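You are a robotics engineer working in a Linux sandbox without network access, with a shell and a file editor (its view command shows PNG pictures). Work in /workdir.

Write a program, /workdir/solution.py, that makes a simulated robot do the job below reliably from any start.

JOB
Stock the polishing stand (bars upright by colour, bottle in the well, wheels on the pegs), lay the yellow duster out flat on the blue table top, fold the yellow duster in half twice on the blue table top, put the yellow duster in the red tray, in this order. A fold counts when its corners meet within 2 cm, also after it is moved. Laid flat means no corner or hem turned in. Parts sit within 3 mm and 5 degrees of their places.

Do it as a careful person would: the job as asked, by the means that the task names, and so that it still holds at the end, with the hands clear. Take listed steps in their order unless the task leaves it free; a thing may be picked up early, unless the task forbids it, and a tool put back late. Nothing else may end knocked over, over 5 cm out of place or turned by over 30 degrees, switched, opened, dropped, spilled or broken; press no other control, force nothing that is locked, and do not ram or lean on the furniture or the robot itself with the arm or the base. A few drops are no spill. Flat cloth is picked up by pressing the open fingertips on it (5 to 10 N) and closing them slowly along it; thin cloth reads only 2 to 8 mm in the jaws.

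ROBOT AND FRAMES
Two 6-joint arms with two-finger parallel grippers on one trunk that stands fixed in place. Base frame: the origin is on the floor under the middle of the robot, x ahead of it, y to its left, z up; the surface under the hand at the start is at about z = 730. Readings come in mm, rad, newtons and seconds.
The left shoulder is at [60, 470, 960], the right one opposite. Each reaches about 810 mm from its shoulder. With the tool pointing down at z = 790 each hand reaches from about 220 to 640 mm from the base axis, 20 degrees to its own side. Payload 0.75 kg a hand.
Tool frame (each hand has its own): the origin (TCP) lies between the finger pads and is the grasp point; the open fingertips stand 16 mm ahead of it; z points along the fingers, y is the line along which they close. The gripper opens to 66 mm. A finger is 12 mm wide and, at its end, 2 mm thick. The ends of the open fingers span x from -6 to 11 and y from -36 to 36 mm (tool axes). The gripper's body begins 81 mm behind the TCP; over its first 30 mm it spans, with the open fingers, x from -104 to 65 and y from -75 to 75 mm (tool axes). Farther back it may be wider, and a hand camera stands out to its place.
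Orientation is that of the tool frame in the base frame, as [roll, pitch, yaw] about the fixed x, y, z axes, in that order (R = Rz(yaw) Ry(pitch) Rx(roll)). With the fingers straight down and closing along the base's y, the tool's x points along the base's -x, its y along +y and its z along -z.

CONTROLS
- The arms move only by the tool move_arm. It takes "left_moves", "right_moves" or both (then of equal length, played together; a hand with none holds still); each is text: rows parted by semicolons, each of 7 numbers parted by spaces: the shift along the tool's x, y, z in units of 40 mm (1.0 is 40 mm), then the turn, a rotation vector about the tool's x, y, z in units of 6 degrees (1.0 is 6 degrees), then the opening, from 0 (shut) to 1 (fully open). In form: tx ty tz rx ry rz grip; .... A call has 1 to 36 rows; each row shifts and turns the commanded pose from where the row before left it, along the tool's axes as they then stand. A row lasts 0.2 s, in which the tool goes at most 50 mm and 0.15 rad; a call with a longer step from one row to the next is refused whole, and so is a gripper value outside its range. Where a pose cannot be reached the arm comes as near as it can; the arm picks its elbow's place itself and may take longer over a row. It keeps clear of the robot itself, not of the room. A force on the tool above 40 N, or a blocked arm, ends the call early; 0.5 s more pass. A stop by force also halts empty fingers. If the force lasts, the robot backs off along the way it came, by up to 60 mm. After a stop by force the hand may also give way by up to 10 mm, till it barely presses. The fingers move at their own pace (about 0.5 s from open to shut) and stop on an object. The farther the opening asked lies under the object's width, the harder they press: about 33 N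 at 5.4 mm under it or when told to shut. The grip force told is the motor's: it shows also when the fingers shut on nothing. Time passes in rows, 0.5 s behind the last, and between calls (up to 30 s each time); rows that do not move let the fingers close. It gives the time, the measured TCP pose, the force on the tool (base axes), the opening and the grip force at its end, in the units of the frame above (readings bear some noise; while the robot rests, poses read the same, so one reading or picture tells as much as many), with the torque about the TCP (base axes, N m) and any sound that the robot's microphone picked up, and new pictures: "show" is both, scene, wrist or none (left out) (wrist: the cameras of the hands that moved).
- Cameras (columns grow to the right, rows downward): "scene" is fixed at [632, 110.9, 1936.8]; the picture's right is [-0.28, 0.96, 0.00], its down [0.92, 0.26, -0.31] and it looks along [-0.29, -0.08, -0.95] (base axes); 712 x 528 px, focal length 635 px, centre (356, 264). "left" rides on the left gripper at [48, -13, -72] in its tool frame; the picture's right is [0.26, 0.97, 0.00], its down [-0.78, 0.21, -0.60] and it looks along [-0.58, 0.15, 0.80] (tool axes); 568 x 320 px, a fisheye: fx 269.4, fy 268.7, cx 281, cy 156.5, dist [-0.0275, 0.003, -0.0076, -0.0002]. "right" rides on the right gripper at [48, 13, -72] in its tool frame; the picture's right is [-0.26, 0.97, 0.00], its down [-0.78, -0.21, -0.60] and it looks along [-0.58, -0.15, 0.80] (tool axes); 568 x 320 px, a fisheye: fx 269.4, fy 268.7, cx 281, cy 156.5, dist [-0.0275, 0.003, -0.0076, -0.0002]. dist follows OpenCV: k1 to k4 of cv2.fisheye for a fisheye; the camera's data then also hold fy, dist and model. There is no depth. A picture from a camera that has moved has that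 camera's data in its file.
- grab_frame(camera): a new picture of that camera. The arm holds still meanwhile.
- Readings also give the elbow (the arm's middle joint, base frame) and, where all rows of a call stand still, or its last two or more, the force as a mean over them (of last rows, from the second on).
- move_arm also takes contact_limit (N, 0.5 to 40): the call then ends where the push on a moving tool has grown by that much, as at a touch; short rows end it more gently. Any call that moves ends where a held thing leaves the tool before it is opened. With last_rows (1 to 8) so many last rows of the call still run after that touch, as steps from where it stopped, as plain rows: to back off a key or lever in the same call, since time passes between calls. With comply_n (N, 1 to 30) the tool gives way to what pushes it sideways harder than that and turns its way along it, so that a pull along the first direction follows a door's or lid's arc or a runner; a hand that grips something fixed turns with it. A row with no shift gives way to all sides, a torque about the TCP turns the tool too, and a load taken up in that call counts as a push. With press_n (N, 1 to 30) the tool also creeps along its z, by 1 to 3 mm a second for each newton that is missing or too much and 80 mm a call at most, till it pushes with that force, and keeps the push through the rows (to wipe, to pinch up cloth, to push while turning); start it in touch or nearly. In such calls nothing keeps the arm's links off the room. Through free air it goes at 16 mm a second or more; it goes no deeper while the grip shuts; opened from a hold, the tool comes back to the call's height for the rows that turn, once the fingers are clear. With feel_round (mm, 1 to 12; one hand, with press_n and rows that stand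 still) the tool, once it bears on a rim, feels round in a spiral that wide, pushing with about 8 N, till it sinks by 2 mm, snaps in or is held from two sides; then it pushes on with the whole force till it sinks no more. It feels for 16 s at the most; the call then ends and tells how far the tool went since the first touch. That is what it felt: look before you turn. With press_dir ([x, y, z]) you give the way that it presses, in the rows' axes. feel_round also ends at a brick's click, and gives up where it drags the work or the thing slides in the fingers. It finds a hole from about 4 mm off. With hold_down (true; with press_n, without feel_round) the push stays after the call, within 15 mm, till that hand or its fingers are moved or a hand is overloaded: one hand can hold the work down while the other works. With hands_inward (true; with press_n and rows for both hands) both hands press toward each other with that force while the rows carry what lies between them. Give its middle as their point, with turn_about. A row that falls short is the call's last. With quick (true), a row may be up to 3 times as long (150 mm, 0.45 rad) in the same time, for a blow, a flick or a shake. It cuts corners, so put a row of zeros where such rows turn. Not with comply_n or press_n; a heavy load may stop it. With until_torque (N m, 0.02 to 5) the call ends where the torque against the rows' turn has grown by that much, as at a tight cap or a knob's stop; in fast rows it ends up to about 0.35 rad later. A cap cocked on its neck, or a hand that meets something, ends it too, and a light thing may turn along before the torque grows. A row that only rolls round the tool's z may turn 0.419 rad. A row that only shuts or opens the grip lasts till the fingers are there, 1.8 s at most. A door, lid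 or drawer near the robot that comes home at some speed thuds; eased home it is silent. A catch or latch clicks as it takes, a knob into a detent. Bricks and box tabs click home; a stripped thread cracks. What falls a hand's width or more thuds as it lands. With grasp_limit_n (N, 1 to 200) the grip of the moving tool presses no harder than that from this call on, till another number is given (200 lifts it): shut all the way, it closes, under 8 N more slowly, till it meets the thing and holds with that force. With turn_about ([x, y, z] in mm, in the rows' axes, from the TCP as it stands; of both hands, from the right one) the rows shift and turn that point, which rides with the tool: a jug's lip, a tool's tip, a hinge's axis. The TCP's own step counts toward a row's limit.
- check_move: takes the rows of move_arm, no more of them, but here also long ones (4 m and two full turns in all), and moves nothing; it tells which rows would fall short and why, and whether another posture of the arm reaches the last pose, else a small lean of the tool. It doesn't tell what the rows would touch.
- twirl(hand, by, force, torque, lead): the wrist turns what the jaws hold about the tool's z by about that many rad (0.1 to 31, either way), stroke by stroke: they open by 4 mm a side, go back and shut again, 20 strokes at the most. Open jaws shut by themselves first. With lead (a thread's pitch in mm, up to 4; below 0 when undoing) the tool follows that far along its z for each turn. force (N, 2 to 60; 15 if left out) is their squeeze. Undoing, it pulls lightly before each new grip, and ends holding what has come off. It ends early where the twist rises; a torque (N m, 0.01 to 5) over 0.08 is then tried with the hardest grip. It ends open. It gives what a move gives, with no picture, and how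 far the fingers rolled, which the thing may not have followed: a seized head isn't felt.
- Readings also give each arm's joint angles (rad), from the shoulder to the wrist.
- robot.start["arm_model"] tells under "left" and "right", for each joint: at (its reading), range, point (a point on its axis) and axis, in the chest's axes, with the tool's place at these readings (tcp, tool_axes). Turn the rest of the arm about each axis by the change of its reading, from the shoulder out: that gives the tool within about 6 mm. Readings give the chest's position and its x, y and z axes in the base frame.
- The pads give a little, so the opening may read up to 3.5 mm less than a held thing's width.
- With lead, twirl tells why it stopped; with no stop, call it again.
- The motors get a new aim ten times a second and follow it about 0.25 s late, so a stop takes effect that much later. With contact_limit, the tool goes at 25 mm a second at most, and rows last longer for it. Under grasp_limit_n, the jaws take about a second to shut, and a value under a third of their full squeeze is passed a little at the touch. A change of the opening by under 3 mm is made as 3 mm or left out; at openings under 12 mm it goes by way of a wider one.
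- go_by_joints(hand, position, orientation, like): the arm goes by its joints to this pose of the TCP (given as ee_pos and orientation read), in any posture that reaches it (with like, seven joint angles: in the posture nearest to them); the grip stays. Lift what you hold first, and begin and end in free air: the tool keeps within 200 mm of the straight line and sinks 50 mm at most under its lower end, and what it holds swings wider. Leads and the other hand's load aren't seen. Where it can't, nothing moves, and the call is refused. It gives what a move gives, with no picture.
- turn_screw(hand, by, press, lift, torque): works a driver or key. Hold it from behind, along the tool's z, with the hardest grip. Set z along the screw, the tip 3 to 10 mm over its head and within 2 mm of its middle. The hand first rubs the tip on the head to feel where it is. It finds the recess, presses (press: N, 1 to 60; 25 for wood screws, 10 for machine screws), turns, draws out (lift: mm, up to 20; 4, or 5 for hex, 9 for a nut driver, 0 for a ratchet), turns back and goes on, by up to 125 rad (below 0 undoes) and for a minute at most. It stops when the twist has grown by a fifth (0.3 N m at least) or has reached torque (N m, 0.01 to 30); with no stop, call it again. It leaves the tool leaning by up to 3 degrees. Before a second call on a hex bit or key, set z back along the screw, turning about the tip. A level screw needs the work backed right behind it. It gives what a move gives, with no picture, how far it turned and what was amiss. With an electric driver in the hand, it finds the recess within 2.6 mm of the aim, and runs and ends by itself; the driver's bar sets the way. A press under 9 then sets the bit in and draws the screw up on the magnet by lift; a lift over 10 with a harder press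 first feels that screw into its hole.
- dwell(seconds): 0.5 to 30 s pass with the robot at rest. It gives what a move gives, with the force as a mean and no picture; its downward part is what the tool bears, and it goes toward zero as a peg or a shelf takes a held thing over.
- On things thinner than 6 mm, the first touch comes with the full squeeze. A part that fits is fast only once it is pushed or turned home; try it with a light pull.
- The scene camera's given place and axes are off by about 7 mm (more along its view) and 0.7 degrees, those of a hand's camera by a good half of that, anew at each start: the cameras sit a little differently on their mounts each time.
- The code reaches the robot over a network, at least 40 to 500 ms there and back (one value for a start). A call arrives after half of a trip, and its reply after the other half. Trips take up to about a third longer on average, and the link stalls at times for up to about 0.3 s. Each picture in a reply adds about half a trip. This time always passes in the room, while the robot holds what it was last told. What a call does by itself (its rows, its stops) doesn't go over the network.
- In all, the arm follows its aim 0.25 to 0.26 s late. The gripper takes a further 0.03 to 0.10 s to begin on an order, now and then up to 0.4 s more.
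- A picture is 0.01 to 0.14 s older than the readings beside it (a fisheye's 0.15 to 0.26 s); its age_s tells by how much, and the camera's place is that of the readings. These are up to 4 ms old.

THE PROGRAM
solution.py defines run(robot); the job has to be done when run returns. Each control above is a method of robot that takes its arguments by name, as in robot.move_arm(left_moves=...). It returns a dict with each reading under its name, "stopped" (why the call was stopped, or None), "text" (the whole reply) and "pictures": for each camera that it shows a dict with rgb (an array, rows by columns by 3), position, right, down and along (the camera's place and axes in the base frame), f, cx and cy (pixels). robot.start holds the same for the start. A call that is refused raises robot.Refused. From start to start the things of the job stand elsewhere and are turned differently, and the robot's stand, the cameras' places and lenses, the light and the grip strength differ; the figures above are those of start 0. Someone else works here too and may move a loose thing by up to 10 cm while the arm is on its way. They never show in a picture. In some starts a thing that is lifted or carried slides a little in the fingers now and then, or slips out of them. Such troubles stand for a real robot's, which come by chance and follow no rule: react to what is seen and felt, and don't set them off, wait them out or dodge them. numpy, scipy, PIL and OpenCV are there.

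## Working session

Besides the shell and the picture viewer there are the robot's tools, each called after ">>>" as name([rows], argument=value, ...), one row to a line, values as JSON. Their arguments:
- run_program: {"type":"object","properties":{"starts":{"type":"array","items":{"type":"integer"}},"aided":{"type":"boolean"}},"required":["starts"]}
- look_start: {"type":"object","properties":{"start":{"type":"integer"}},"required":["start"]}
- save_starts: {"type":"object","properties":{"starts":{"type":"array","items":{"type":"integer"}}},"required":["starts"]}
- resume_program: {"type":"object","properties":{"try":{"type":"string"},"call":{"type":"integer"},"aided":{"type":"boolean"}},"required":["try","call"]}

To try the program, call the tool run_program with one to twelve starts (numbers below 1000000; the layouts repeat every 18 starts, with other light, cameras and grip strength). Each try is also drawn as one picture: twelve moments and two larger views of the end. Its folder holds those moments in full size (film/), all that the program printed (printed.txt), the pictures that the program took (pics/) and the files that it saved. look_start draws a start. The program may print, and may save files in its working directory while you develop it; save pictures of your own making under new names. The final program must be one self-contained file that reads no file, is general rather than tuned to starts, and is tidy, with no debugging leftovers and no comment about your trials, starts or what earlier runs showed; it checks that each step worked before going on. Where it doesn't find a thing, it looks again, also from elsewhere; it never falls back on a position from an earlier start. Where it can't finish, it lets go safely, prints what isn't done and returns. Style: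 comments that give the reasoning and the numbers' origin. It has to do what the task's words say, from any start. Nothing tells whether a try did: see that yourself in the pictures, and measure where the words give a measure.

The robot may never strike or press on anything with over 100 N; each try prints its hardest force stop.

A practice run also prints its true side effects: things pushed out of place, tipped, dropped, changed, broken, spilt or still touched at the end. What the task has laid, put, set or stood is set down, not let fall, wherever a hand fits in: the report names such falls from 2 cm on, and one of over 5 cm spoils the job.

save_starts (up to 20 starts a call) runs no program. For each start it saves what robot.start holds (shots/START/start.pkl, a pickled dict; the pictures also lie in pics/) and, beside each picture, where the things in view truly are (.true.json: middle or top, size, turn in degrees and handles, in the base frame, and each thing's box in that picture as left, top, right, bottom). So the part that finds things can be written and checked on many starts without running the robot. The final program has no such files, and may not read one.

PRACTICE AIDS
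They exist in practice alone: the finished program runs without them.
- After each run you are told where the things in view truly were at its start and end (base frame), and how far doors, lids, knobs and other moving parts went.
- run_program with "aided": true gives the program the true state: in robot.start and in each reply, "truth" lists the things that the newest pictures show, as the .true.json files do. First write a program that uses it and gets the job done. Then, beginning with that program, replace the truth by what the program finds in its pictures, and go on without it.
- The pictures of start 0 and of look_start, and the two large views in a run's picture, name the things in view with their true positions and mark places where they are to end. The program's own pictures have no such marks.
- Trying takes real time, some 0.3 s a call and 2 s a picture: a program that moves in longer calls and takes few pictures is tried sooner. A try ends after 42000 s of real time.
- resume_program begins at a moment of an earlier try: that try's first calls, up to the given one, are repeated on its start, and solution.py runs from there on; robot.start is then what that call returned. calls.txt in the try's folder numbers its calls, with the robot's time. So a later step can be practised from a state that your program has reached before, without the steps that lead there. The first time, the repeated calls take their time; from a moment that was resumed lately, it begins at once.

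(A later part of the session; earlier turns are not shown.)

View /workdir/v/b.png

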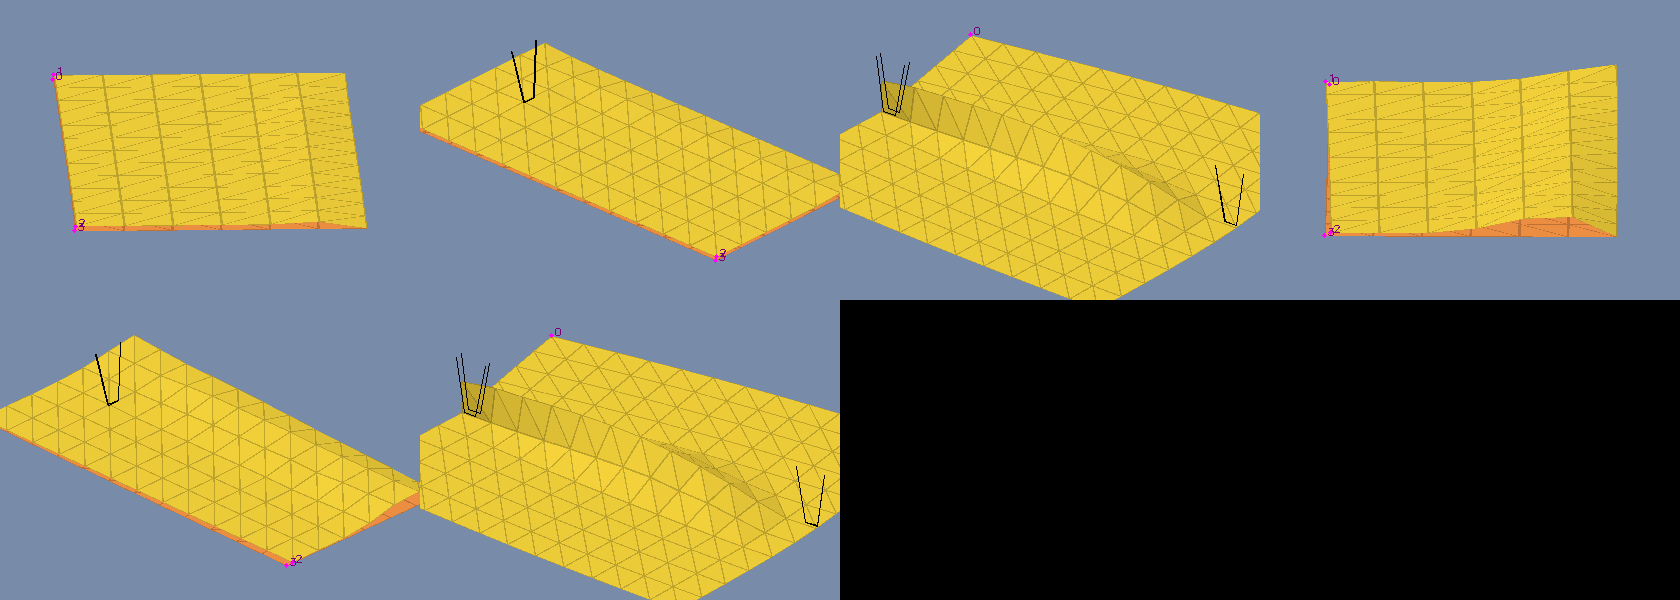

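```bash
cd /workdir/sim && python3 - <<'E'
s=open('cl.py').read()
s=s.replace("s.fb[:,2]-=G*s.P['dt']**2","s.fb[:,2]-=G*s.P['dt']**2*(1-s.kick)").replace("s.ext={};","s.ext={}; s.kick=0;")
open('cl.py','w').write(s)
s=open('rig.py').read()
s=s.replace("            s.row(goals)\n","""            s.kick=0
            for a in paths:
                if pressing and i<2 and a.name in s.pins and a.name not in r.held and goals[a.name][2]<s.hand(a.name)[2]:
                    p,R,wd=s.hand(a.name); L=(s.X()-p)@R; s.kick=s.kick+25*((np.abs(L[:,0]-3.4)<26)&(np.abs(L[:,1])<wd/2-10))
            s.row(goals); s.kick=0
""")
open('rig.py','w').write(s)
E
cd /workdir; cat dev/folds.py | head -30; cat >> dev/folds.py <<'E'

def peek(w, tag):
    if hasattr(w, 'rig'):
        w.rig.snap(); print('  ', tag, w.rig.s.corners().astype(int).tolist()); return
    w.look(); cloth_truth(w, tag)
def lay_points(end, way, hang, low=9):
    lay = [(hang + 48, hang + 2), (hang, 0.86 * hang), (0.72 * hang, 0.72 * hang), (0.45 * hang, 0.56 * hang), (0.2 * hang, 0.32 * hang), (3, 22), (0, low)]
    return [at(end + step * way, height) for step, height in lay]
def f2c(w, cloth, h=45, part=0.5, z=7, lean1=35, pitch=0, span=46, side=1, look=True):
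    middle, ahead, size = cloth.frame(); along = left_of(ahead); a, b = w.right, w.left
    centre, depth = cloth.chord(middle, ahead, 24)
    C = cloth.chord(centre - (depth / 2 - 25) * ahead, along, 12)[0] - 17 * ahead
    heading = angle_of(ahead) + np.pi
    w.pinch(a, tips_at(at(C, 0), heading, -10 * DEG), span)
    w.go(a, tips_at(at(C, h), heading, -lean1 * DEG), speed=10)
    peek(w, 'lifted')
    spot = C + (part * depth - 8) * ahead
    pose = tips_at(at(spot, z), angle_of(ahead), 0); note('gap', hands_gaps([pose], [a.pose]), a.room(a.pose), b.room(pose))
    w.fly(b, hovering(pose, 110), opening=66)
    if look: w.look(b)
    w.go(b, pose, speed=15); w.settle({b: pose})
    widths = closing(66, 7); w.hold_still({b: widths}, len(widths), grasp_limit_n=200); note('held', b.width, tips(b))
    peek(w, 'caught')
    w.hold_still({a: 30}, 2); w.go(a, a.pose.backed(45), speed=15); w.park(a)
    hang = HALF - 25; way = -side * along; start = tips(b)[:2]; end = middle - 73 * way
    w.carry(b, [at(start, hang + 35), at(end + (hang + 60) * way, hang + 30)], angle_of(ahead), 15)
    peek(w, 'hang')
    w.carry(b, lay_points(end, way, hang, 12), angle_of(ahead), 14)
    w.let_go(b)
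E
cat > sim/e3.py <<'E'
from rig import *
exec(open('/workdir/dev/folds.py').read()); FILM=[]
for k in eval(sys.argv[1]):
    print(k); r=Rig(**{**dict(mut=.5,muc=.5),**k}); w=r.w; w.settle=lambda *a:0; r.flat(noise=3); c=w.duster()
    try:
        w.fold_across(c); c=r.report('f1'); r.view=dict(az=30,el=25,scale=1.5)
        exec(sys.argv[2]); c=r.report('f2'); r.snap(az=45,el=45,scale=2)
    except Lost: print('lost'); r.snap()
    FILM+=r.film
show(FILM,5,0.8,out='/workdir/v/%s.png'%sys.argv[3])
E
cd sim; (python3 e3.py "[dict(c=c,yld=50) for c in (18,24,30)]" "f2c(w,c)" a > a.txt 2>&1 &  python3 e3.py "[dict(c=c,yld=50) for c in (18,24,30,36)]" "w.fold_along(c)" b > b.txt 2>&1; wait); cat a.txt b.txt | grep -v pinched
```

```text
def rel(w, tag):
    w.release(); cloth = w.duster(); report(w, tag, cloth); return cloth
def G(**k): globals().update(k)
def side_look(w, cloth, arm=None, sx=1, sy=1):
    """low views of the corner stack"""
    arm = arm or w.left
    m, ahead, size = cloth.frame(); corner = m + sx * size[0] / 2 * ahead + sy * size[1] / 2 * left_of(ahead)
    for yaw, lean, back, h in ((-135, -10, -10, 50),):
        way = rot_z(yaw * DEG)[:2, 0]
        pose = tips_at(at(corner - back * way, h), angle_of(way), lean * DEG)
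        gap = w.obstacles().clearance(pose(hand_points(66)))
        note('side', yaw, lean, arm.room(pose), gap)
        if arm.room(pose) > 0.02 and gap > 5:
            w.fly(arm, pose, opening=66); w.look(arm)
    w.go(arm, hovering(arm.pose, FLIGHT)); w.park()
def f1b(w, cloth, gap=30., sweep=60., yaw=-8*DEG):
    middle, ahead, _ = cloth.frame()
    corners = cloth.quad()
    right, left = (corners[np.argsort(side * corners @ left_of(ahead))[:2]].mean(0) for side in (1, -1))
    across = unit(left - right)
    centre, width = cloth.chord((left + right) / 2, across, 24)
    pair = w.best_pair(*(w.pinch_options(arm, centre + side * (width / 2 - 8) * across, across, (0,), SPINE_SPAN)
                            for arm, side in zip(w.arms, (1, -1))))
    apart = w.pinch_both(*pair[1:], SPINE_SPAN, together=True) + 4 + np.clip(0.7 * (SIDE - width), 0, 6)
    hang, end = HALF - SPINE_SPAN / 2 + 3, np.array([PLATFORM_X + 110, 7 + np.clip(90, w.lane[0] + HALF + 30, w.lane[1] - HALF - gap)]); X = rot_z(yaw)[:2, 0]
    start = end + (hang + sweep) * X
    lay = [(hang + sweep - 12, hang + 2), (hang, 0.86 * hang), (0.72 * hang, 0.72 * hang), (0.45 * hang, 0.56 * hang),
           (0.2 * hang, 0.32 * hang), (3, 22), (0, 9)]
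    w.carry_both([at(middle, 0.6 * hang), at(middle, hang + 25), at(start, hang + 25)], apart, 15, yaw=yaw)
    w.carry_both([at(end + step * X, height) for step, height in lay], apart, 14, yaw=yaw)
{'c': 18, 'yld': 50}
= f1 [[68, -144, 1], [71, -146, 4], [70, 146, 4], [63, 147, 1]] top 23 GAP [(5, 4), (8, 8)] [142. 293.] t 8
   lifted [[390, -35, 1], [391, -34, 3], [423, 181, 3], [422, 181, 1]]
   gap [[-17.8]] -0.04 0.42
   held 6.20 [343.6  87.5 737. ]
   caught [[384, -4, 1], [384, -5, 3], [431, 131, 3], [433, 127, 1]]
   hang [[398, -41, 78], [401, -46, 87], [387, -18, 79], [383, -29, 71]]
= f2 [[76, -52, 8], [76, -58, 11], [62, -37, 20], [36, -48, 1]] top 40 GAP [42 41] [153. 128.] t 24
{'c': 24, 'yld': 50}
= f1 [[71, -145, 1], [72, -146, 4], [72, 145, 1], [67, 147, 5]] top 18 GAP [(3, 2), (7, 6)] [144. 293.] t 30
   lifted [[387, -36, 1], [388, -35, 3], [427, 181, 1], [426, 181, 3]]
   gap [[-16.5]] -0.03 0.43
   held 3.60 [340.1  88.  737. ]
   caught [[401, 6, 1], [400, 0, 3], [436, 132, 1], [436, 136, 4]]
   hang [[391, -46, 77], [395, -50, 86], [395, -23, 84], [393, -20, 89]]
= f2 [[77, -62, 1], [75, -74, 4], [72, 71, 11], [69, 69, 15]] top 21 GAP [(13, 12), (6, 4)] [147. 147.] t 41
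{'c': 30, 'yld': 50}
= f1 [[71, -147, 1], [73, -145, 4], [72, 147, 4], [73, 145, 1]] top 14 GAP [(4, 3), (3, 2)] [146. 293.] t 50
   lifted [[384, 4, 1], [384, 7, 4], [416, 259, 3], [417, 256, 1]]
   gap [[-27.2]] -0.27 0.50
   held 3.60 [334.7 118.8 737. ]
   caught [[403, 43, 1], [405, 46, 3], [431, 223, 3], [431, 218, 1]]
   hang [[384, -11, 85], [391, -13, 99], [396, 4, 51], [383, 0, 36]]
= f2 [[75, -45, 6], [76, -45, 8], [75, -62, 1], [70, -73, 4]] top 48 GAP [29 29] [147. 141.] t 62
{'c': 18, 'yld': 50}
= f1 [[68, -144, 1], [71, -146, 4], [70, 146, 4], [63, 147, 1]] top 23 GAP [(5, 4), (8, 8)] [142. 293.] t 9
   tab 44.89 [ 31.7 199.7] 0.00
= f2 [[66, 79, 1], [48, 41, 1], [73, 17, 4], [75, 13, 1]] top 32 GAP [67 67] [148. 168.] t 18
{'c': 24, 'yld': 50}
= f1 [[71, -145, 1], [72, -146, 4], [72, 145, 1], [67, 147, 5]] top 18 GAP [(3, 2), (7, 6)] [144. 293.] t 23
   tab 48.56 [ 30.4 192.5] -0.00
= f2 [[71, 73, 26], [73, 74, 29], [72, 53, 1], [72, 50, 4]] top 35 GAP [35 24] [147. 144.] t 29
{'c': 30, 'yld': 50}
= f1 [[71, -147, 1], [73, -145, 4], [72, 147, 4], [73, 145, 1]] top 14 GAP [(4, 3), (3, 2)] [146. 293.] t 37
   tab 48.50 [ 26.9 193.1] 0.00
= f2 [[71, 75, 22], [70, 76, 19], [73, 44, 4], [74, 39, 1]] top 41 GAP [41 37] [147. 151.] t 45
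{'c': 36, 'yld': 50}
= f1 [[70, -148, 1], [73, -145, 3], [73, 147, 4], [73, 145, 1]] top 16 GAP [(5, 4), (3, 3)] [145. 293.] t 52
   tab 43.75 [ 34.4 201.6] 0.00
= f2 [[72, 54, 9], [71, 59, 6], [73, 75, 3], [74, 71, 1]] top 29 GAP [22 21] [147. 148.] t 60
```

View /workdir/v/a.png

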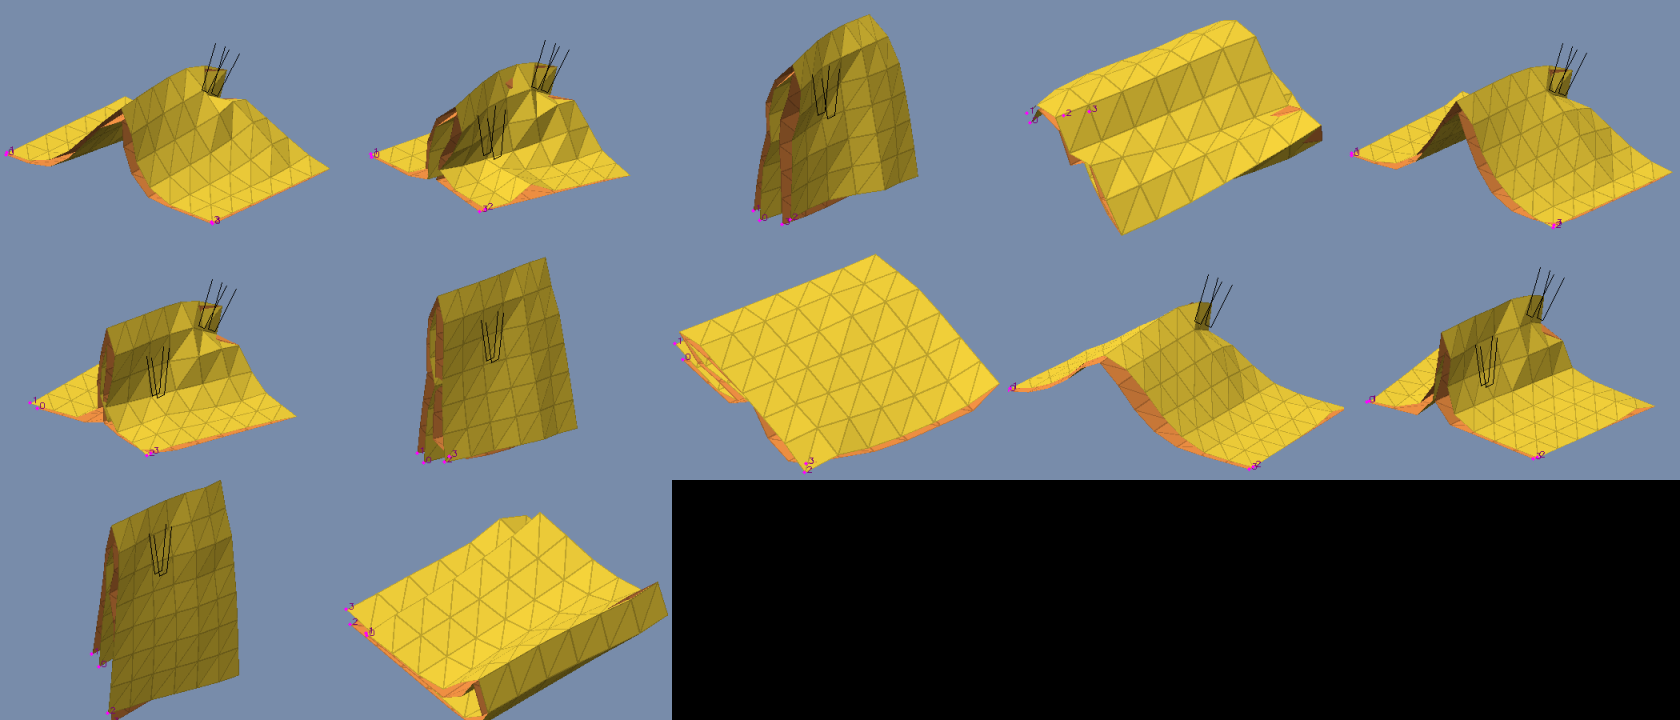

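```bash
cd /workdir; cat >> dev/folds.py <<'E'
def f2d(w, cloth, inset=8, lean0=20, tip=45, span=46, side=1, pitch=0, sweep=60, hang=180, low=10, arm=None):
    """one hand at the spine's middle"""
    middle, ahead, size = cloth.frame(); along = left_of(ahead); a = arm or w.left
    centre, depth = cloth.chord(middle, ahead, 24)
    C = cloth.chord(centre - (depth / 2 - 25) * ahead, along, 12)[0] - (25 - inset) * ahead
    heading = angle_of(ahead); way = side * along; end = middle + 85 * way
    w.pinch(a, tips_at(at(C, 0), heading, lean0 * DEG), span)
    def move(stations, speed):
        rows = paced(stations, speed)[1:]; path = [tips_at(r[:3], heading, r[3] * DEG, -side * r[4] * DEG) for r in rows]
        note('path', min(a.room(p) for p in path)); w.bear({a: path})
    L = lean0 - tip; top = (*at(end - (hang + sweep) * way, hang + 25), L, 0)
    move([(*tips(a), lean0, 0), (*at(C + 10 * ahead, 80), lean0 - 0.2 * tip, 0)], 14); peek(w, 'lifted')
    move([(*tips(a), lean0 - 0.2 * tip, 0), (*at(middle, hang + 25), L, 0), top], 14); peek(w, 'hang')
    pts = lay_points(end, -way, hang, low)
    move([top, *((*p, L, q * pitch) for p, q in zip(pts, (0, .3, .6, .9, 1, 1, 1)))], 14); peek(w, 'down')
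    w.let_go(a)
E
sed -i 's/r.flat(noise=3)/r.flat(noise=3,turn=k.get("turn",0),seed=k.get("seed",0))/; s/show(FILM,5,0.8/show(FILM,4,0.9/' sim/e3.py
cd sim; (python3 e3.py "[dict(c=c,yld=55) for c in (18,24,30)]" "f2d(w,c)" a > a.txt 2>&1 &  python3 e3.py "[dict(c=c,yld=55,turn=1) for c in (18,24,30)]" "f2d(w,c,inset=20)" b > b.txt 2>&1; wait); cat a.txt b.txt | grep -v -E 'pinched|path'
```

```text
{'c': 18, 'yld': 55}
= f1 [[73, -146, 1], [73, -146, 4], [73, 146, 4], [73, 146, 1]] top 6 GAP [(2, 1), (2, 0)] [146. 292.] t 9
   lifted [[364, -34, 1], [364, -35, 3], [398, 201, 3], [398, 200, 1]]
   hang [[312, -83, 17], [327, -97, 19], [329, -68, 19], [311, -74, 15]]
   down [[356, -2, 1], [389, 20, 8], [405, 56, 1], [333, 5, 1]]
= f2 [[-77, -66, 1], [-54, -74, 3], [-21, -71, 1], [-86, -52, 4]] top 60 GAP [67 67] [153. 148.] t 19
{'c': 24, 'yld': 55}
= f1 [[72, -146, 1], [73, -146, 4], [73, 146, 4], [72, 146, 1]] top 12 GAP [(3, 1), (2, 0)] [146. 292.] t 28
   lifted [[360, -35, 1], [361, -35, 3], [411, 197, 3], [409, 196, 1]]
   hang [[307, -82, 18], [319, -96, 20], [339, -54, 21], [317, -74, 16]]
   down [[338, -7, 1], [366, -4, 2], [354, 0, 1], [339, 27, 0]]
= f2 [[-81, -63, 4], [-68, -73, 6], [-67, -74, 1], [-57, -43, 1]] top 42 GAP [32 32] [153. 147.] t 38
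{'c': 30, 'yld': 55}
= f1 [[71, -147, 1], [73, -145, 4], [73, 147, 4], [73, 145, 1]] top 13 GAP [(3, 2), (3, 2)] [146. 293.] t 47
   lifted [[361, -36, 1], [363, -36, 3], [416, 207, 2], [413, 205, 1]]
   hang [[307, -77, 18], [316, -96, 20], [343, -41, 21], [323, -59, 15]]
   down [[340, -5, 2], [355, -2, 7], [351, 2, 1], [342, 28, 0]]
= f2 [[-78, -69, 5], [-68, -74, 7], [-67, -74, 1], [-55, -47, 1]] top 29 GAP [32 32] [151. 147.] t 56
{'c': 18, 'yld': 55, 'turn': 1}
= f1 [[71, -146, 4], [72, 146, 4], [69, 144, 1], [63, -148, 1]] top 22 GAP [(5, 4), (8, 8)] [143. 293.] t 8
   lifted [[380, -21, 3], [409, 182, 3], [409, 179, 1], [380, -20, 1]]
   hang [[332, -79, 32], [323, -57, 32], [313, -62, 31], [313, -73, 30]]
   down [[364, 2, 4], [331, 13, 1], [324, 9, 2], [335, 2, 3]]
= f2 [[-59, -81, 7], [-71, -72, 1], [-76, -70, 3], [-77, -68, 5]] top 31 GAP [21 21] [149. 149.] t 20
{'c': 24, 'yld': 55, 'turn': 1}
= f1 [[73, -146, 4], [73, 146, 4], [72, 146, 1], [72, -146, 1]] top 11 GAP [(3, 1), (3, 0)] [146. 292.] t 28
   lifted [[362, -40, 3], [400, 195, 3], [399, 195, 1], [363, -38, 1]]
   hang [[319, -108, 32], [317, -62, 26], [304, -68, 26], [305, -82, 25]]
   down [[349, -5, 18], [326, 12, 15], [316, 9, 23], [324, 11, 1]]
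= f2 [[-63, -81, 9], [-71, -68, 1], [-77, -64, 9], [-74, -75, 1]] top 29 GAP [23 23] [150. 152.] t 38
{'c': 30, 'yld': 55, 'turn': 1}
= f1 [[72, -147, 4], [73, 145, 4], [72, 147, 1], [73, -146, 1]] top 11 GAP [(3, 2), (3, 2)] [146. 293.] t 47
   lifted [[359, -61, 3], [397, 183, 3], [396, 184, 1], [359, -58, 1]]
   hang [[317, -131, 33], [318, -72, 26], [304, -81, 26], [304, -107, 25]]
   down [[338, -22, 7], [321, -12, 1], [312, -15, 1], [322, -22, 3]]
= f2 [[-63, -78, 8], [-71, -72, 1], [-77, -69, 3], [-77, -68, 5]] top 30 GAP [17 16] [150. 148.] t 56
```

View /workdir/v/a.png

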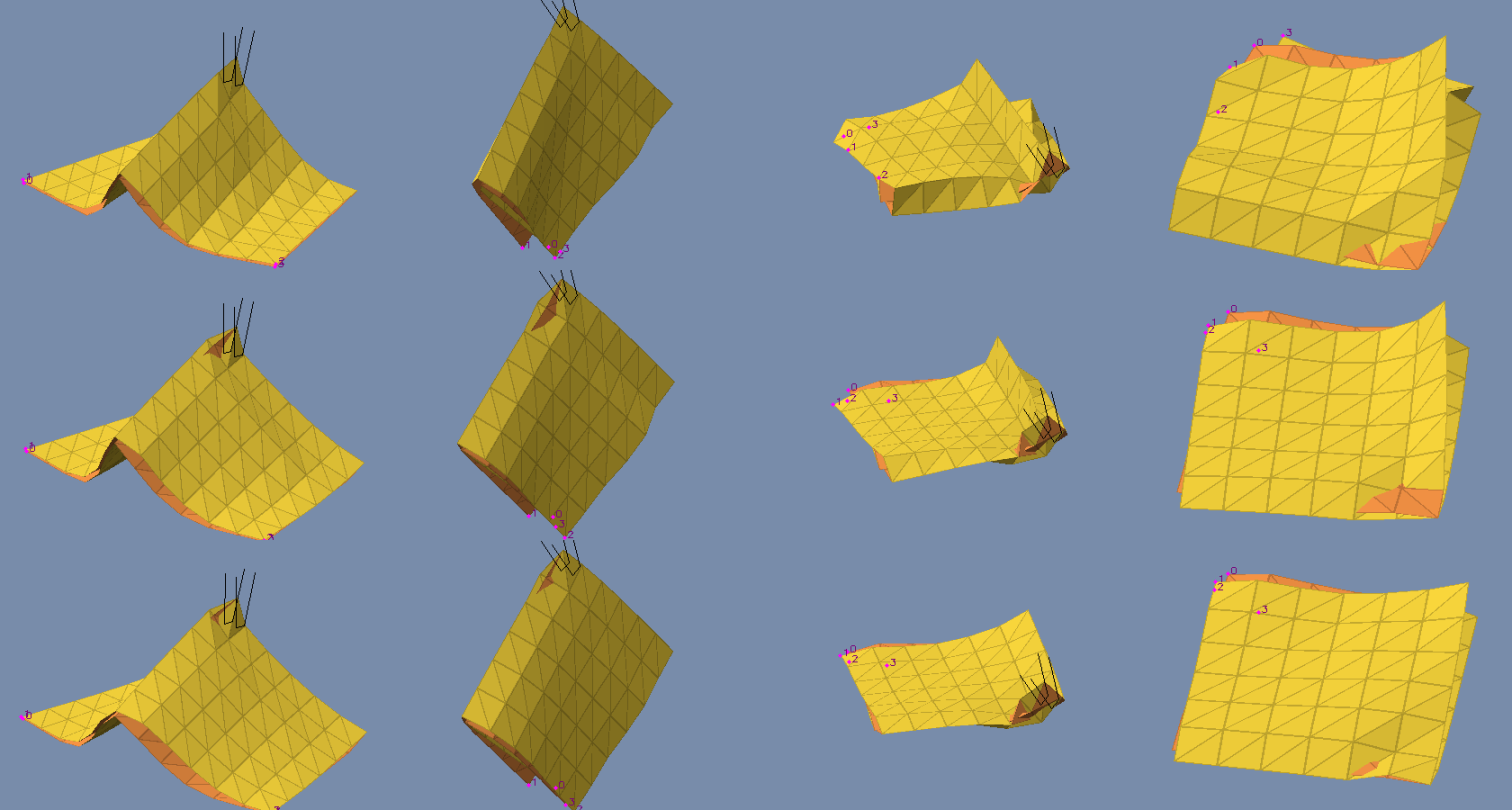

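```bash
cd /workdir; python3 - <<'E'
s=open('dev/folds.py').read(); s=s[:s.index('def f2d(')]
s+='''def f2d(w, cloth, inset=20, lean0=20, span=46, lays=({},), off=0.):
    """one hand at the spine's middle"""
    middle, ahead, size = cloth.frame(); along = left_of(ahead); a = w.left
    centre, depth = cloth.chord(middle, ahead, 24)
    C = cloth.chord(centre - (depth / 2 - 25) * ahead, along, 12)[0] - (25 - inset) * ahead + off * along
    heading = angle_of(ahead); state = [lean0, 0]
    w.pinch(a, tips_at(at(C, 0), heading, lean0 * DEG), span)
    def move(stations, speed):
        rows = paced([(*tips(a), *state), *stations], speed)[1:]; path = [tips_at(r[:3], heading, r[3] * DEG, r[4] * DEG) for r in rows]; state[:] = rows[-1][3:]
        if min(a.room(p) for p in path) < 0: note('path', min(a.room(p) for p in path))
        w.bear({a: path})
    def lay(tip=45, side=1, pitch=0, sweep=60, low=10, first=False, back=0, speed=14, hung=True):
        way = side * along; end = middle + 85 * way; L = lean0 - tip
        hang = (HALF - 20) * np.cos(tip * DEG) + (HALF - inset) * np.sin(tip * DEG)
        if first: move([(*at(C + 10 * ahead, 80), lean0 - 0.2 * tip, 0)], 14); peek(w, 'lifted')
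        move([(*at(middle, hang + 30), L, 0), (*at(end - (hang + sweep) * way, hang + 25), L, 0)], 14)
        if hung: peek(w, 'hang')
        move([(*p, L + q * back, -side * q * pitch) for p, q in zip(lay_points(end, -way, hang, low), (0, .3, .6, .9, 1, 1, 1))], speed); peek(w, 'down')
    for k, params in enumerate(lays): lay(first=k == 0, **params)
    w.let_go(a)
'''
open('dev/folds.py','w').write(s)
E
cat > sim/sweep.py <<'E'
"""python3 sweep.py name seconds : random trials of job() from name.py on cached strips; appends to name.log"""
from rig import *
import io,contextlib,pickle,json
exec(open('/workdir/dev/folds.py').read()); name=sys.argv[1]; rng=np.random.default_rng(); U=lambda a,b: round(float(rng.uniform(a,b)),1); pick=lambda *v: v[rng.integers(len(v))]
def peek(*a): pass
def strip(k):
    g=np.random.default_rng(k); mu=round(g.uniform(.4,.8),2); P=dict(c=round(g.uniform(20,32)),yld=round(g.uniform(45,60)),mut=mu,muc=mu,kd=[.25,.08,.03][k%3]); r=Rig(**P); r.w.settle=lambda *a:0; f='/workdir/sim/st/%d.pkl'%k; r.park()
    if not os.path.exists(f):
        r.flat(noise=4,turn=k%2,seed=k); r.w.fold_across(r.w.duster()); r.report(); pickle.dump(r.s.save(),open(f,'wb'))
    r.s.load(pickle.load(open(f,'rb'))); return r,{**P,'turn':k%2,'k':k}
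def gaps(r):
    C=r.s.corners(); D=C[:,None]-C; return round(norm(D).max(),1),round(norm(D[...,:2]).max(),1)
exec(open(name+'.py').read())
if __name__=='__main__':
  while time.time()-T0<float(sys.argv[2]):
    out=io.StringIO(); P={}
    with contextlib.redirect_stdout(out):
        try: r,P=strip(int(rng.integers(12))); job(r,r.w,r.w.duster(),P); r.report(); P['g3'],P['g2']=gaps(r); P['top']=round(r.s.X()[:,2].max()); P['line']=out.getvalue().strip().split('\n')[-1]
        except Lost: P['g3']=P['g2']=99
    print(json.dumps(P),file=open(name+'.log','a'))
E
cat > sim/j1.py <<'E'
def job(r,w,c,P):
    a=dict(inset=pick(8,20,28,44),lean0=20,span=pick(46,46,56),off=U(-3,3)); b=dict(tip=U(0,55),side=pick(1,-1),pitch=U(0,50),sweep=U(20,80),back=U(-10,30)); P.update(a,**b)
    f2d(w,c,lays=[b],**a)
E
cat > sim/an.py <<'E'
import json,sys,numpy as np
R=[json.loads(l) for l in open('/workdir/sim/'+sys.argv[1]+'.log')]
if len(sys.argv)>2: R=[r for r in R if eval(sys.argv[2],{},r)]
key=sys.argv[3] if len(sys.argv)>3 else 'g3'
print(len(R),'median',np.median([r[key] for r in R]),'ok',np.mean([r[key]<20 for r in R]).round(2),'lost',sum(r[key]==99 for r in R))
for k in R[-1]:
    if k in ('g3','g2','line','top','k'): continue
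    Q=[r for r in R if k in r]; v=np.array([r[k] for r in Q]); g=np.array([r[key] for r in Q]); u=np.unique(v)
    if len(u)==1: continue
    groups=[(str(x),v==x) for x in u] if len(u)<6 else [('%.3g..%.3g'%(a,b),(v>=a)&(v<=b)) for a,b in zip(np.percentile(v,[0,25,50,75]),np.percentile(v,[25,50,75,100]))]
    print(k.ljust(7),' | '.join('%s: %.0f %d%%'%(n,np.median(g[m]),100*np.mean(g[m]<20)) for n,m in groups))
E
mkdir -p sim/st; cat >> dev/resume.txt <<'E'
109_start54/ck236.pkl
109_start54/ck252.pkl
109_start49/ck246.pkl
109_start49/ck262.pkl
E
echo "f2d(w,c,lays=[{},dict(pitch=40),dict(tip=25,pitch=40)]); c=rel(w,'f2d')" > dev/queue.txt; grep -n "def queued" -A6 dev/exp.py; ./b.sh main_k5
cd sim; (nohup nice python3 sweep.py j1 900 >/dev/null 2>err1.txt &) ; (nohup nice python3 sweep.py j1 900 >/dev/null 2>err2.txt &); sleep 30; cat err1.txt j1.log
```

```text
38:def queued():
39-    lines = open('/workdir/dev/queue.txt').read().strip().split('\n')
40-    open('/workdir/dev/queue.txt', 'w').write('\n'.join(lines[1:]) + '\n'); note('JOB', lines[0]); return lines[0]
{"c": 31, "yld": 57, "mut": 0.65, "muc": 0.65, "kd": 0.08, "turn": 1, "k": 7, "inset": 8, "lean0": 20, "span": 46, "off": 1.5, "tip": 9.7, "side": 1, "pitch": 41.0, "sweep": 52.8, "back": 24.2, "g3": 16.8, "g2": 16.0, "top": 20, "line": "=  [[79, -64, 7], [69, -71, 1], [68, -77, 2], [75, -74, 4]] top 20 GAP [17 16] [150. 150.] t 13"}
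{"c": 23, "yld": 54, "mut": 0.75, "muc": 0.75, "kd": 0.25, "turn": 1, "k": 9, "inset": 20, "lean0": 20, "span": 56, "off": -1.1, "tip": 12.0, "side": 1, "pitch": 26.0, "sweep": 31.4, "back": 26.7, "g3": 13.2, "g2": 11.5, "top": 25, "line": "=  [[76, -69, 8], [70, -67, 1], [67, -76, 2], [71, -76, 3]] top 25 GAP [13 11] [149. 150.] t 15"}
{"c": 31, "yld": 57, "mut": 0.65, "muc": 0.65, "kd": 0.08, "turn": 1, "k": 7, "inset": 28, "lean0": 20, "span": 56, "off": 0.8, "tip": 9.8, "side": 1, "pitch": 0.0, "sweep": 36.2, "back": -4.2, "g3": 11.2, "g2": 11.1, "top": 22, "line": "=  [[75, -69, 6], [70, -65, 1], [67, -74, 1], [73, -75, 3]] top 22 GAP [11 11] [149. 149.] t 25"}
{"c": 26, "yld": 54, "mut": 0.45, "muc": 0.45, "kd": 0.03, "turn": 1, "k": 11, "inset": 20, "lean0": 20, "span": 46, "off": 1.7, "tip": 2.1, "side": 1, "pitch": 23.1, "sweep": 52.3, "back": 26.1, "g3": 78.3, "g2": 78.2, "top": 23, "line": "=  [[76, -64, 19], [28, -5, 1], [70, -70, 1], [69, -71, 3]] top 23 GAP [78 78] [148. 149.] t 28"}
```

>>> resume_program(try="109_start54", call=252, aided=true)

```text
start 54: the program ran to its end; ended at 579 s after 24 calls; force stops 0; side effects: none; picture: runs/110_start54/film.png
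truly, at the start (base frame, mm): compound bar middle [380.0, -221.0, 766.0], turned -118.0 degrees; compound bar middle [386.0, -277.0, 766.0], turned 44.0 degrees; compound bar middle [316.0, 28.0, 766.0], turned 109.0 degrees; felt wheel middle [332.0, -69.0, 739.0], turned 58.0 degrees; felt wheel middle [305.0, -216.0, 739.0], turned 76.0 degrees; felt wheel middle [303.0, -331.0, 739.0], turned 110.0 degrees; polish bottle middle [433.0, -380.0, 770.0], turned -48.0 degrees; yellow duster middle [505.0, 97.0, 750.0], its own corners [[527.0, 59.0, 731.0], [508.0, -37.0, 733.0], [458.0, 104.0, 799.0], [561.0, 197.0, 731.0]], 30% lying open; blue table top top [492.0, 80.0, 730.0], turned 90.0 degrees; red tray top [450.0, 375.0, 734.0], turned 90.0 degrees; red tray middle [450.0, 375.0, 742.0], turned -90.0 degrees
truly, at the end (base frame, mm): compound bar middle [562.0, -142.0, 774.0], turned -90.0 degrees; compound bar middle [563.0, -202.0, 774.0], turned 90.0 degrees; compound bar middle [563.0, -261.0, 774.0], turned 90.0 degrees; felt wheel middle [500.0, -230.0, 747.0], turned 13.0 degrees; felt wheel middle [500.0, -146.0, 747.0], turned 49.0 degrees; felt wheel middle [500.0, -314.0, 747.0], turned 102.0 degrees; polish bottle middle [561.0, -330.0, 778.0], turned -6.0 degrees; yellow duster middle [372.0, 92.0, 735.0], its own corners [[388.0, -2.0, 731.0], [382.0, 35.0, 735.0], [402.0, 1.0, 734.0], [394.0, -4.0, 731.0]], 26% lying open; blue table top top [492.0, 80.0, 730.0], turned 90.0 degrees; red tray top [450.0, 375.0, 734.0], turned 90.0 degrees; brown spares box left lid wing middle [332.0, -685.0, 731.0], turned to 0.0 degrees (shut 90.0, open 0.0); white tray middle [192.0, 682.0, 740.0], turned 0.0 degrees; brown spares box lid middle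 [428.0, -688.0, 731.0], turned to 0.0 degrees (shut 90.0, open 0.0); brown spares box lid flap middle [428.0, -586.0, 731.0], turned to 0.0 degrees (shut 90.0, open 0.0); brown spares box left back ear middle [322.0, -795.0, 731.0], turned to 0.0 degrees (shut 90.0, open 0.0); clothes brush middle [202.0, 870.0, 778.0], turned 14.0 degrees
truly, parts that move: brown spares box left lid wing turns from 90 (shut) to 0 (open) degrees: 0 at the start, 0 to 0 on the way, 0 at the end; brown spares box lid flap turns from 90 (shut) to 0 (open) degrees: 0 at the start, 0 to 0 on the way, 0 at the end; brown spares box lid turns from 90 (shut) to 0 (open) degrees: 0 at the start, 0 to 0 on the way, 0 at the end; brown spares box left back ear turns from 90 (shut) to 0 (open) degrees: 0 at the start, 0 to 0 on the way, 0 at the end; brown spares box right lid wing turns from 90 (shut) to 0 (open) degrees: 0 at the start, 0 to 0 on the way, 0 at the end; brown spares box back wall turns from 90 (shut) to 0 (open) degrees: -0 at the start, -0 to -0 on the way, -0 at the end
```

```bash
cd /workdir; grep -v -E 'CHECKPOINT|pressed' runs/110*/out.txt | cut -c1-200; python3 sim/an.py j1
```

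```text
[0 0s 632w] resumed /workdir/runs/109_start54/ck252.pkl 0.54
[252 0s 632w] JOB f2d(w,c,lays=[{},dict(pitch=40),dict(tip=25,pitch=40)]); c=rel(w,'f2d')
[253 0s 633w] = start [[72, -148, 1], [72, 149, 1], [74, 150, 1], [75, -146, 1]] top 14 GAP [(3, 3), (4, 4)] [150. 298.] short 3 fill 0.996 -7 None
[258 526s 656w] pinched left [ 2.9 -5.   4.1] [-0.8  4.2  8.6] 3.60
[260 528s 666w] lifted CLOTH [[372, -39, 1], [403, 210, 1], [406, 211, 2], [376, -37, 1]] top 87.00 open 0.39
[260 528s 666w] path -0.27
[262 534s 679w] hang CLOTH [[322, 38, 5], [324, 35, 13], [333, 42, 4], [329, 19, 1]] top 151.00 open 0.16
[262 534s 679w] path -0.27
[264 542s 699w] down CLOTH [[351, 42, 1], [357, 48, 23], [377, 32, 2], [346, 25, 1]] top 38.00 open 0.23
[264 542s 699w] path -0.27
[266 549s 716w] hang CLOTH [[327, 28, 11], [324, 33, 15], [336, 40, 4], [334, 18, 5]] top 141.00 open 0.17
[266 549s 716w] path -0.27
[268 557s 737w] down CLOTH [[344, 7, 1], [348, 35, 16], [370, 1, 9], [354, -4, 8]] top 41.00 open 0.26
[268 557s 737w] path -0.27
[270 563s 752w] hang CLOTH [[371, -47, 5], [358, -28, 21], [382, -32, 4], [374, -61, 1]] top 140.00 open 0.17
[270 563s 752w] path -0.27
[272 570s 770w] down CLOTH [[388, -2, 1], [382, 35, 5], [402, 1, 4], [394, -4, 2]] top 31.00 open 0.26
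[276 578s 779w] = f2d [[69, -68, 1], [45, -40, 5], [79, -58, 4], [75, -67, 1]] top 21 GAP [41 41] [149. 148.] short 9 fill 0.998 -32 None
189 median 18.1 ok 0.6 lost 0
c       22..23: 19 54% | 23..26: 19 56% | 26..31: 17 71% | 31..32: 17 68%
yld     46..51: 18 60% | 51..54: 19 58% | 54..57: 18 56% | 57..60: 17 61%
mut     0.43..0.5: 26 48% | 0.5..0.62: 18 56% | 0.62..0.72: 18 65% | 0.72..0.78: 17 64%
muc     0.43..0.5: 26 48% | 0.5..0.62: 18 56% | 0.62..0.72: 18 65% | 0.72..0.78: 17 64%
kd      0.03: 20 48% | 0.08: 16 76% | 0.25: 19 58%
turn    0: 20 53% | 1: 17 67%
inset   8: 33 36% | 20: 20 46% | 28: 17 69% | 44: 15 85%
span    46: 19 55% | 56: 18 68%
off     -3..-1.8: 20 53% | -1.8..-0.1: 16 69% | -0.1..1.4: 18 57% | 1.4..2.9: 18 61%
tip     0.8..12.6: 17 60% | 12.6..26.1: 17 70% | 26.1..39.6: 19 58% | 39.6..54.7: 22 47%
side    -1: 17 65% | 1: 19 54%
pitch   0..12: 17 58% | 12..25.9: 18 64% | 25.9..38.5: 18 56% | 38.5..49.8: 18 60%
sweep   20.1..36.3: 18 61% | 36.3..51.1: 20 52% | 51.1..65.4: 18 59% | 65.4..79: 17 64%
back    -9.8..-0.1: 19 54% | -0.1..8.1: 20 53% | 8.1..20.2: 17 64% | 20.2..29.8: 18 69%
```

```bash
cd /workdir && python3 dev/raw.py 3 1 110_start54:260,262,264,266,272,276
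```

```text
(no output)
```

View /workdir/v/a.png

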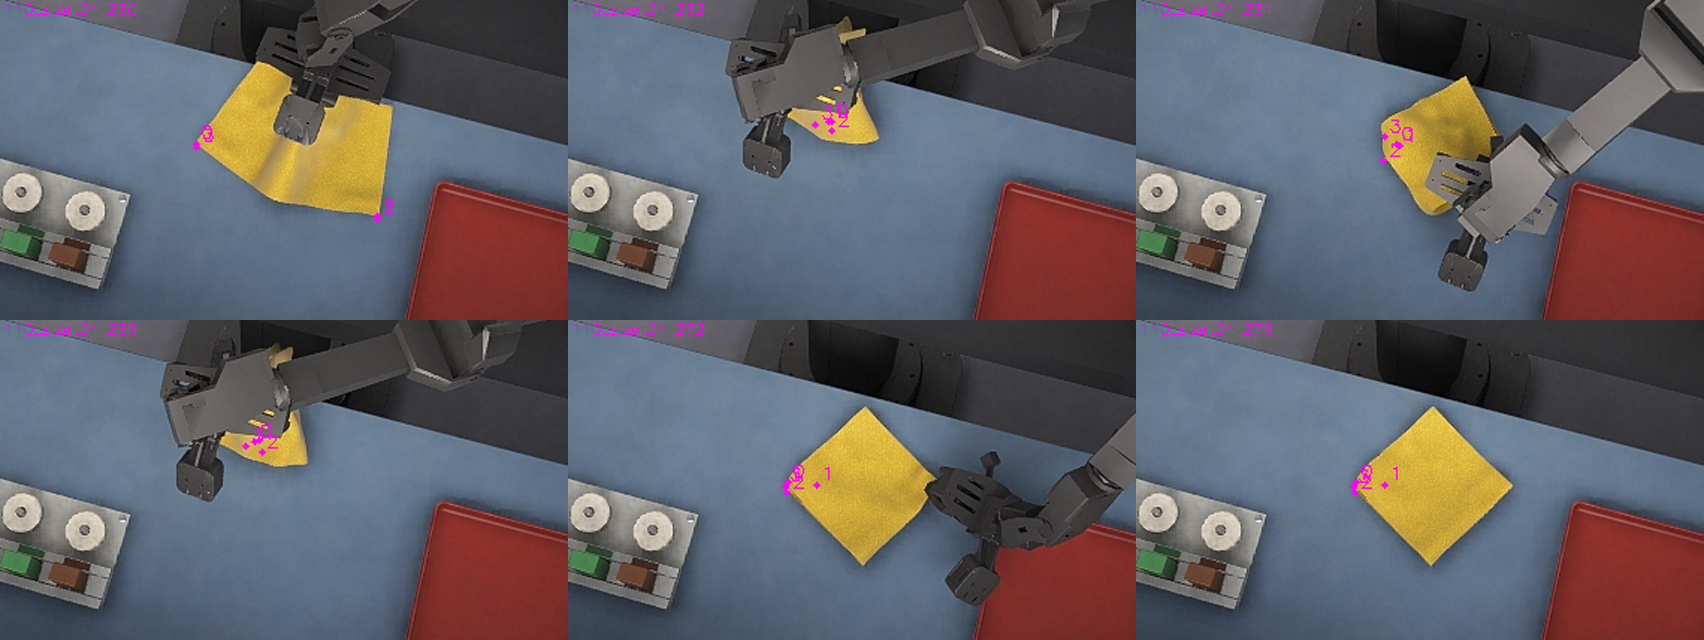

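```bash
cd /workdir
cat > sim/j2.py <<'E'
def job(r,w,c,P):
    r.all_layers=False
    a=dict(inset=pick(14,22,30,38,46),lean0=20,span=pick(46,56,64),off=U(-3,3)); b=dict(tip=U(0,50),side=pick(1,-1),pitch=U(0,50),sweep=40,back=0); P.update(a,**b)
    f2d(w,c,lays=[b],**a)
E
cd sim; (nohup nice python3 sweep.py j2 600 >/dev/null 2>err1.txt &) ; (nohup nice python3 sweep.py j2 600 >/dev/null 2>err2.txt &); cd ..
cat > dev/t61.py <<'E'
from dry import *
w=restore('/workdir/runs/109_start54/ck236.pkl'); a=w.left; print(a.upper,a.fore,a.hand,a.low,a.high)
for name,p,h in [('pinch30',(285,45,0),-8),('pinch230',(285,240,0),-8),('start30',(480,-70,200),15),('start80',(530,-20,200),15),('start230',(530,130,200),15),('end30',(400,160,12),15),('end230',(460,360,12),15),('tray30',(300,385,18),10),('tray230',(400,585,18),10)]:
    print(name,'rows lean -30..30; cols pitch 0..60')
    for lean in (-30,-15,0,15,30): print('  ',lean,' '.join('%5.2f'%a.room(tips_at(at(p,p[2]),h*DEG,lean*DEG,-q*DEG)) for q in range(0,61,10)))
E
python3 dev/t61.py
```

```text
305.82199070701245 300.0152329465955 199.72228218203395 [-3.  -1.7  0.5 -2.   0.2 -3. ] [3.  1.2 2.8 2.  2.1 3. ]
pinch30 rows lean -30..30; cols pitch 0..60
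   -30  0.11  0.19  0.23  0.25  0.24  0.21  0.16
   -15  0.28  0.35  0.39  0.40  0.39  0.34  0.28
   0  0.40  0.46  0.30  0.23  0.30  0.14 -0.00
   15  0.46  0.23 -0.02 -0.12 -0.49 -0.54 -0.54
   30  0.44  0.24  0.10 -0.50 -0.93 -1.12 -1.06
pinch230 rows lean -30..30; cols pitch 0..60
   -30  0.48  0.50  0.50  0.47  0.43  0.36  0.28
   -15  0.62  0.54  0.52  0.56  0.55  0.47  0.37
   0  0.31  0.19  0.18  0.30  0.34  0.36  0.39
   15  0.07 -0.17 -0.41 -0.32 -0.23 -0.13 -0.03
   30  0.21 -0.42 -0.94 -1.03 -0.82 -0.63 -0.46
start30 rows lean -30..30; cols pitch 0..60
   -30 -0.27 -0.27 -0.27 -0.27 -0.27 -0.27 -0.21
   -15 -0.27 -0.27 -0.27 -0.27 -0.27  0.25  0.30
   0 -0.27 -0.27 -0.27 -0.27  0.33  0.42  0.31
   15 -0.27 -0.27 -0.27  0.23  0.43  0.16 -0.06
   30 -0.27 -0.27 -0.27  0.34  0.41  0.16 -0.09
start80 rows lean -30..30; cols pitch 0..60
   -30 -0.27 -0.27 -0.27 -0.27 -0.27 -0.27 -0.27
   -15 -0.27 -0.27 -0.27 -0.27 -0.27  0.16  0.25
   0 -0.27 -0.27 -0.27 -0.27  0.32  0.40  0.43
   15 -0.27 -0.27 -0.27  0.29  0.45  0.19  0.06
   30 -0.27 -0.27  0.13  0.40  0.32  0.06 -0.08
start230 rows lean -30..30; cols pitch 0..60
   -30 -0.27 -0.27 -0.27 -0.27  0.17  0.26  0.28
   -15 -0.27 -0.27  0.14  0.40  0.47  0.50  0.50
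   0 -0.27  0.28  0.51  0.60  0.65  0.60  0.61
   15  0.35  0.55  0.65  0.49  0.31  0.23  0.29
   30  0.53  0.64  0.50  0.26  0.02 -0.15 -0.65
end30 rows lean -30..30; cols pitch 0..60
   -30  0.23  0.29  0.33  0.34  0.33  0.30  0.24
   -15  0.37  0.44  0.48  0.49  0.47  0.43  0.35
   0  0.48  0.43  0.25  0.18  0.28  0.02 -0.10
   15  0.48  0.23 -0.03 -0.54 -0.66 -0.66 -0.64
   30  0.47  0.27  0.14 -0.38 -0.81 -1.01 -1.12
end230 rows lean -30..30; cols pitch 0..60
   -30  0.27  0.30  0.31  0.30  0.27  0.22  0.15
   -15  0.45  0.48  0.48  0.47  0.43  0.36  0.28
   0  0.55  0.44  0.40  0.44  0.54  0.47  0.38
   15  0.23  0.06  0.03  0.18  0.22  0.16  0.15
   30  0.13 -0.15 -1.11 -0.71 -0.53 -0.42 -0.33
tray30 rows lean -30..30; cols pitch 0..60
   -30  0.64  0.63  0.60  0.60  0.54  0.46  0.38
   -15  0.48  0.43  0.40  0.39  0.39  0.42  0.45
   0  0.23  0.16  0.19  0.18  0.19  0.23  0.28
   15 -0.01 -0.65 -0.22 -0.08  0.01  0.05  0.11
   30 -0.14 -0.74 -1.09 -0.77 -0.49 -0.25 -0.03
tray230 rows lean -30..30; cols pitch 0..60
   -30  0.41  0.39  0.35  0.30  0.24  0.16  0.07
   -15  0.58  0.56  0.51  0.45  0.38  0.29  0.19
   0  0.44  0.51  0.62  0.57  0.49  0.39  0.29
   15  0.05  0.19  0.36  0.54  0.56  0.46  0.36
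   30 -0.62  0.06  0.30  0.43  0.50  0.49  0.38
```

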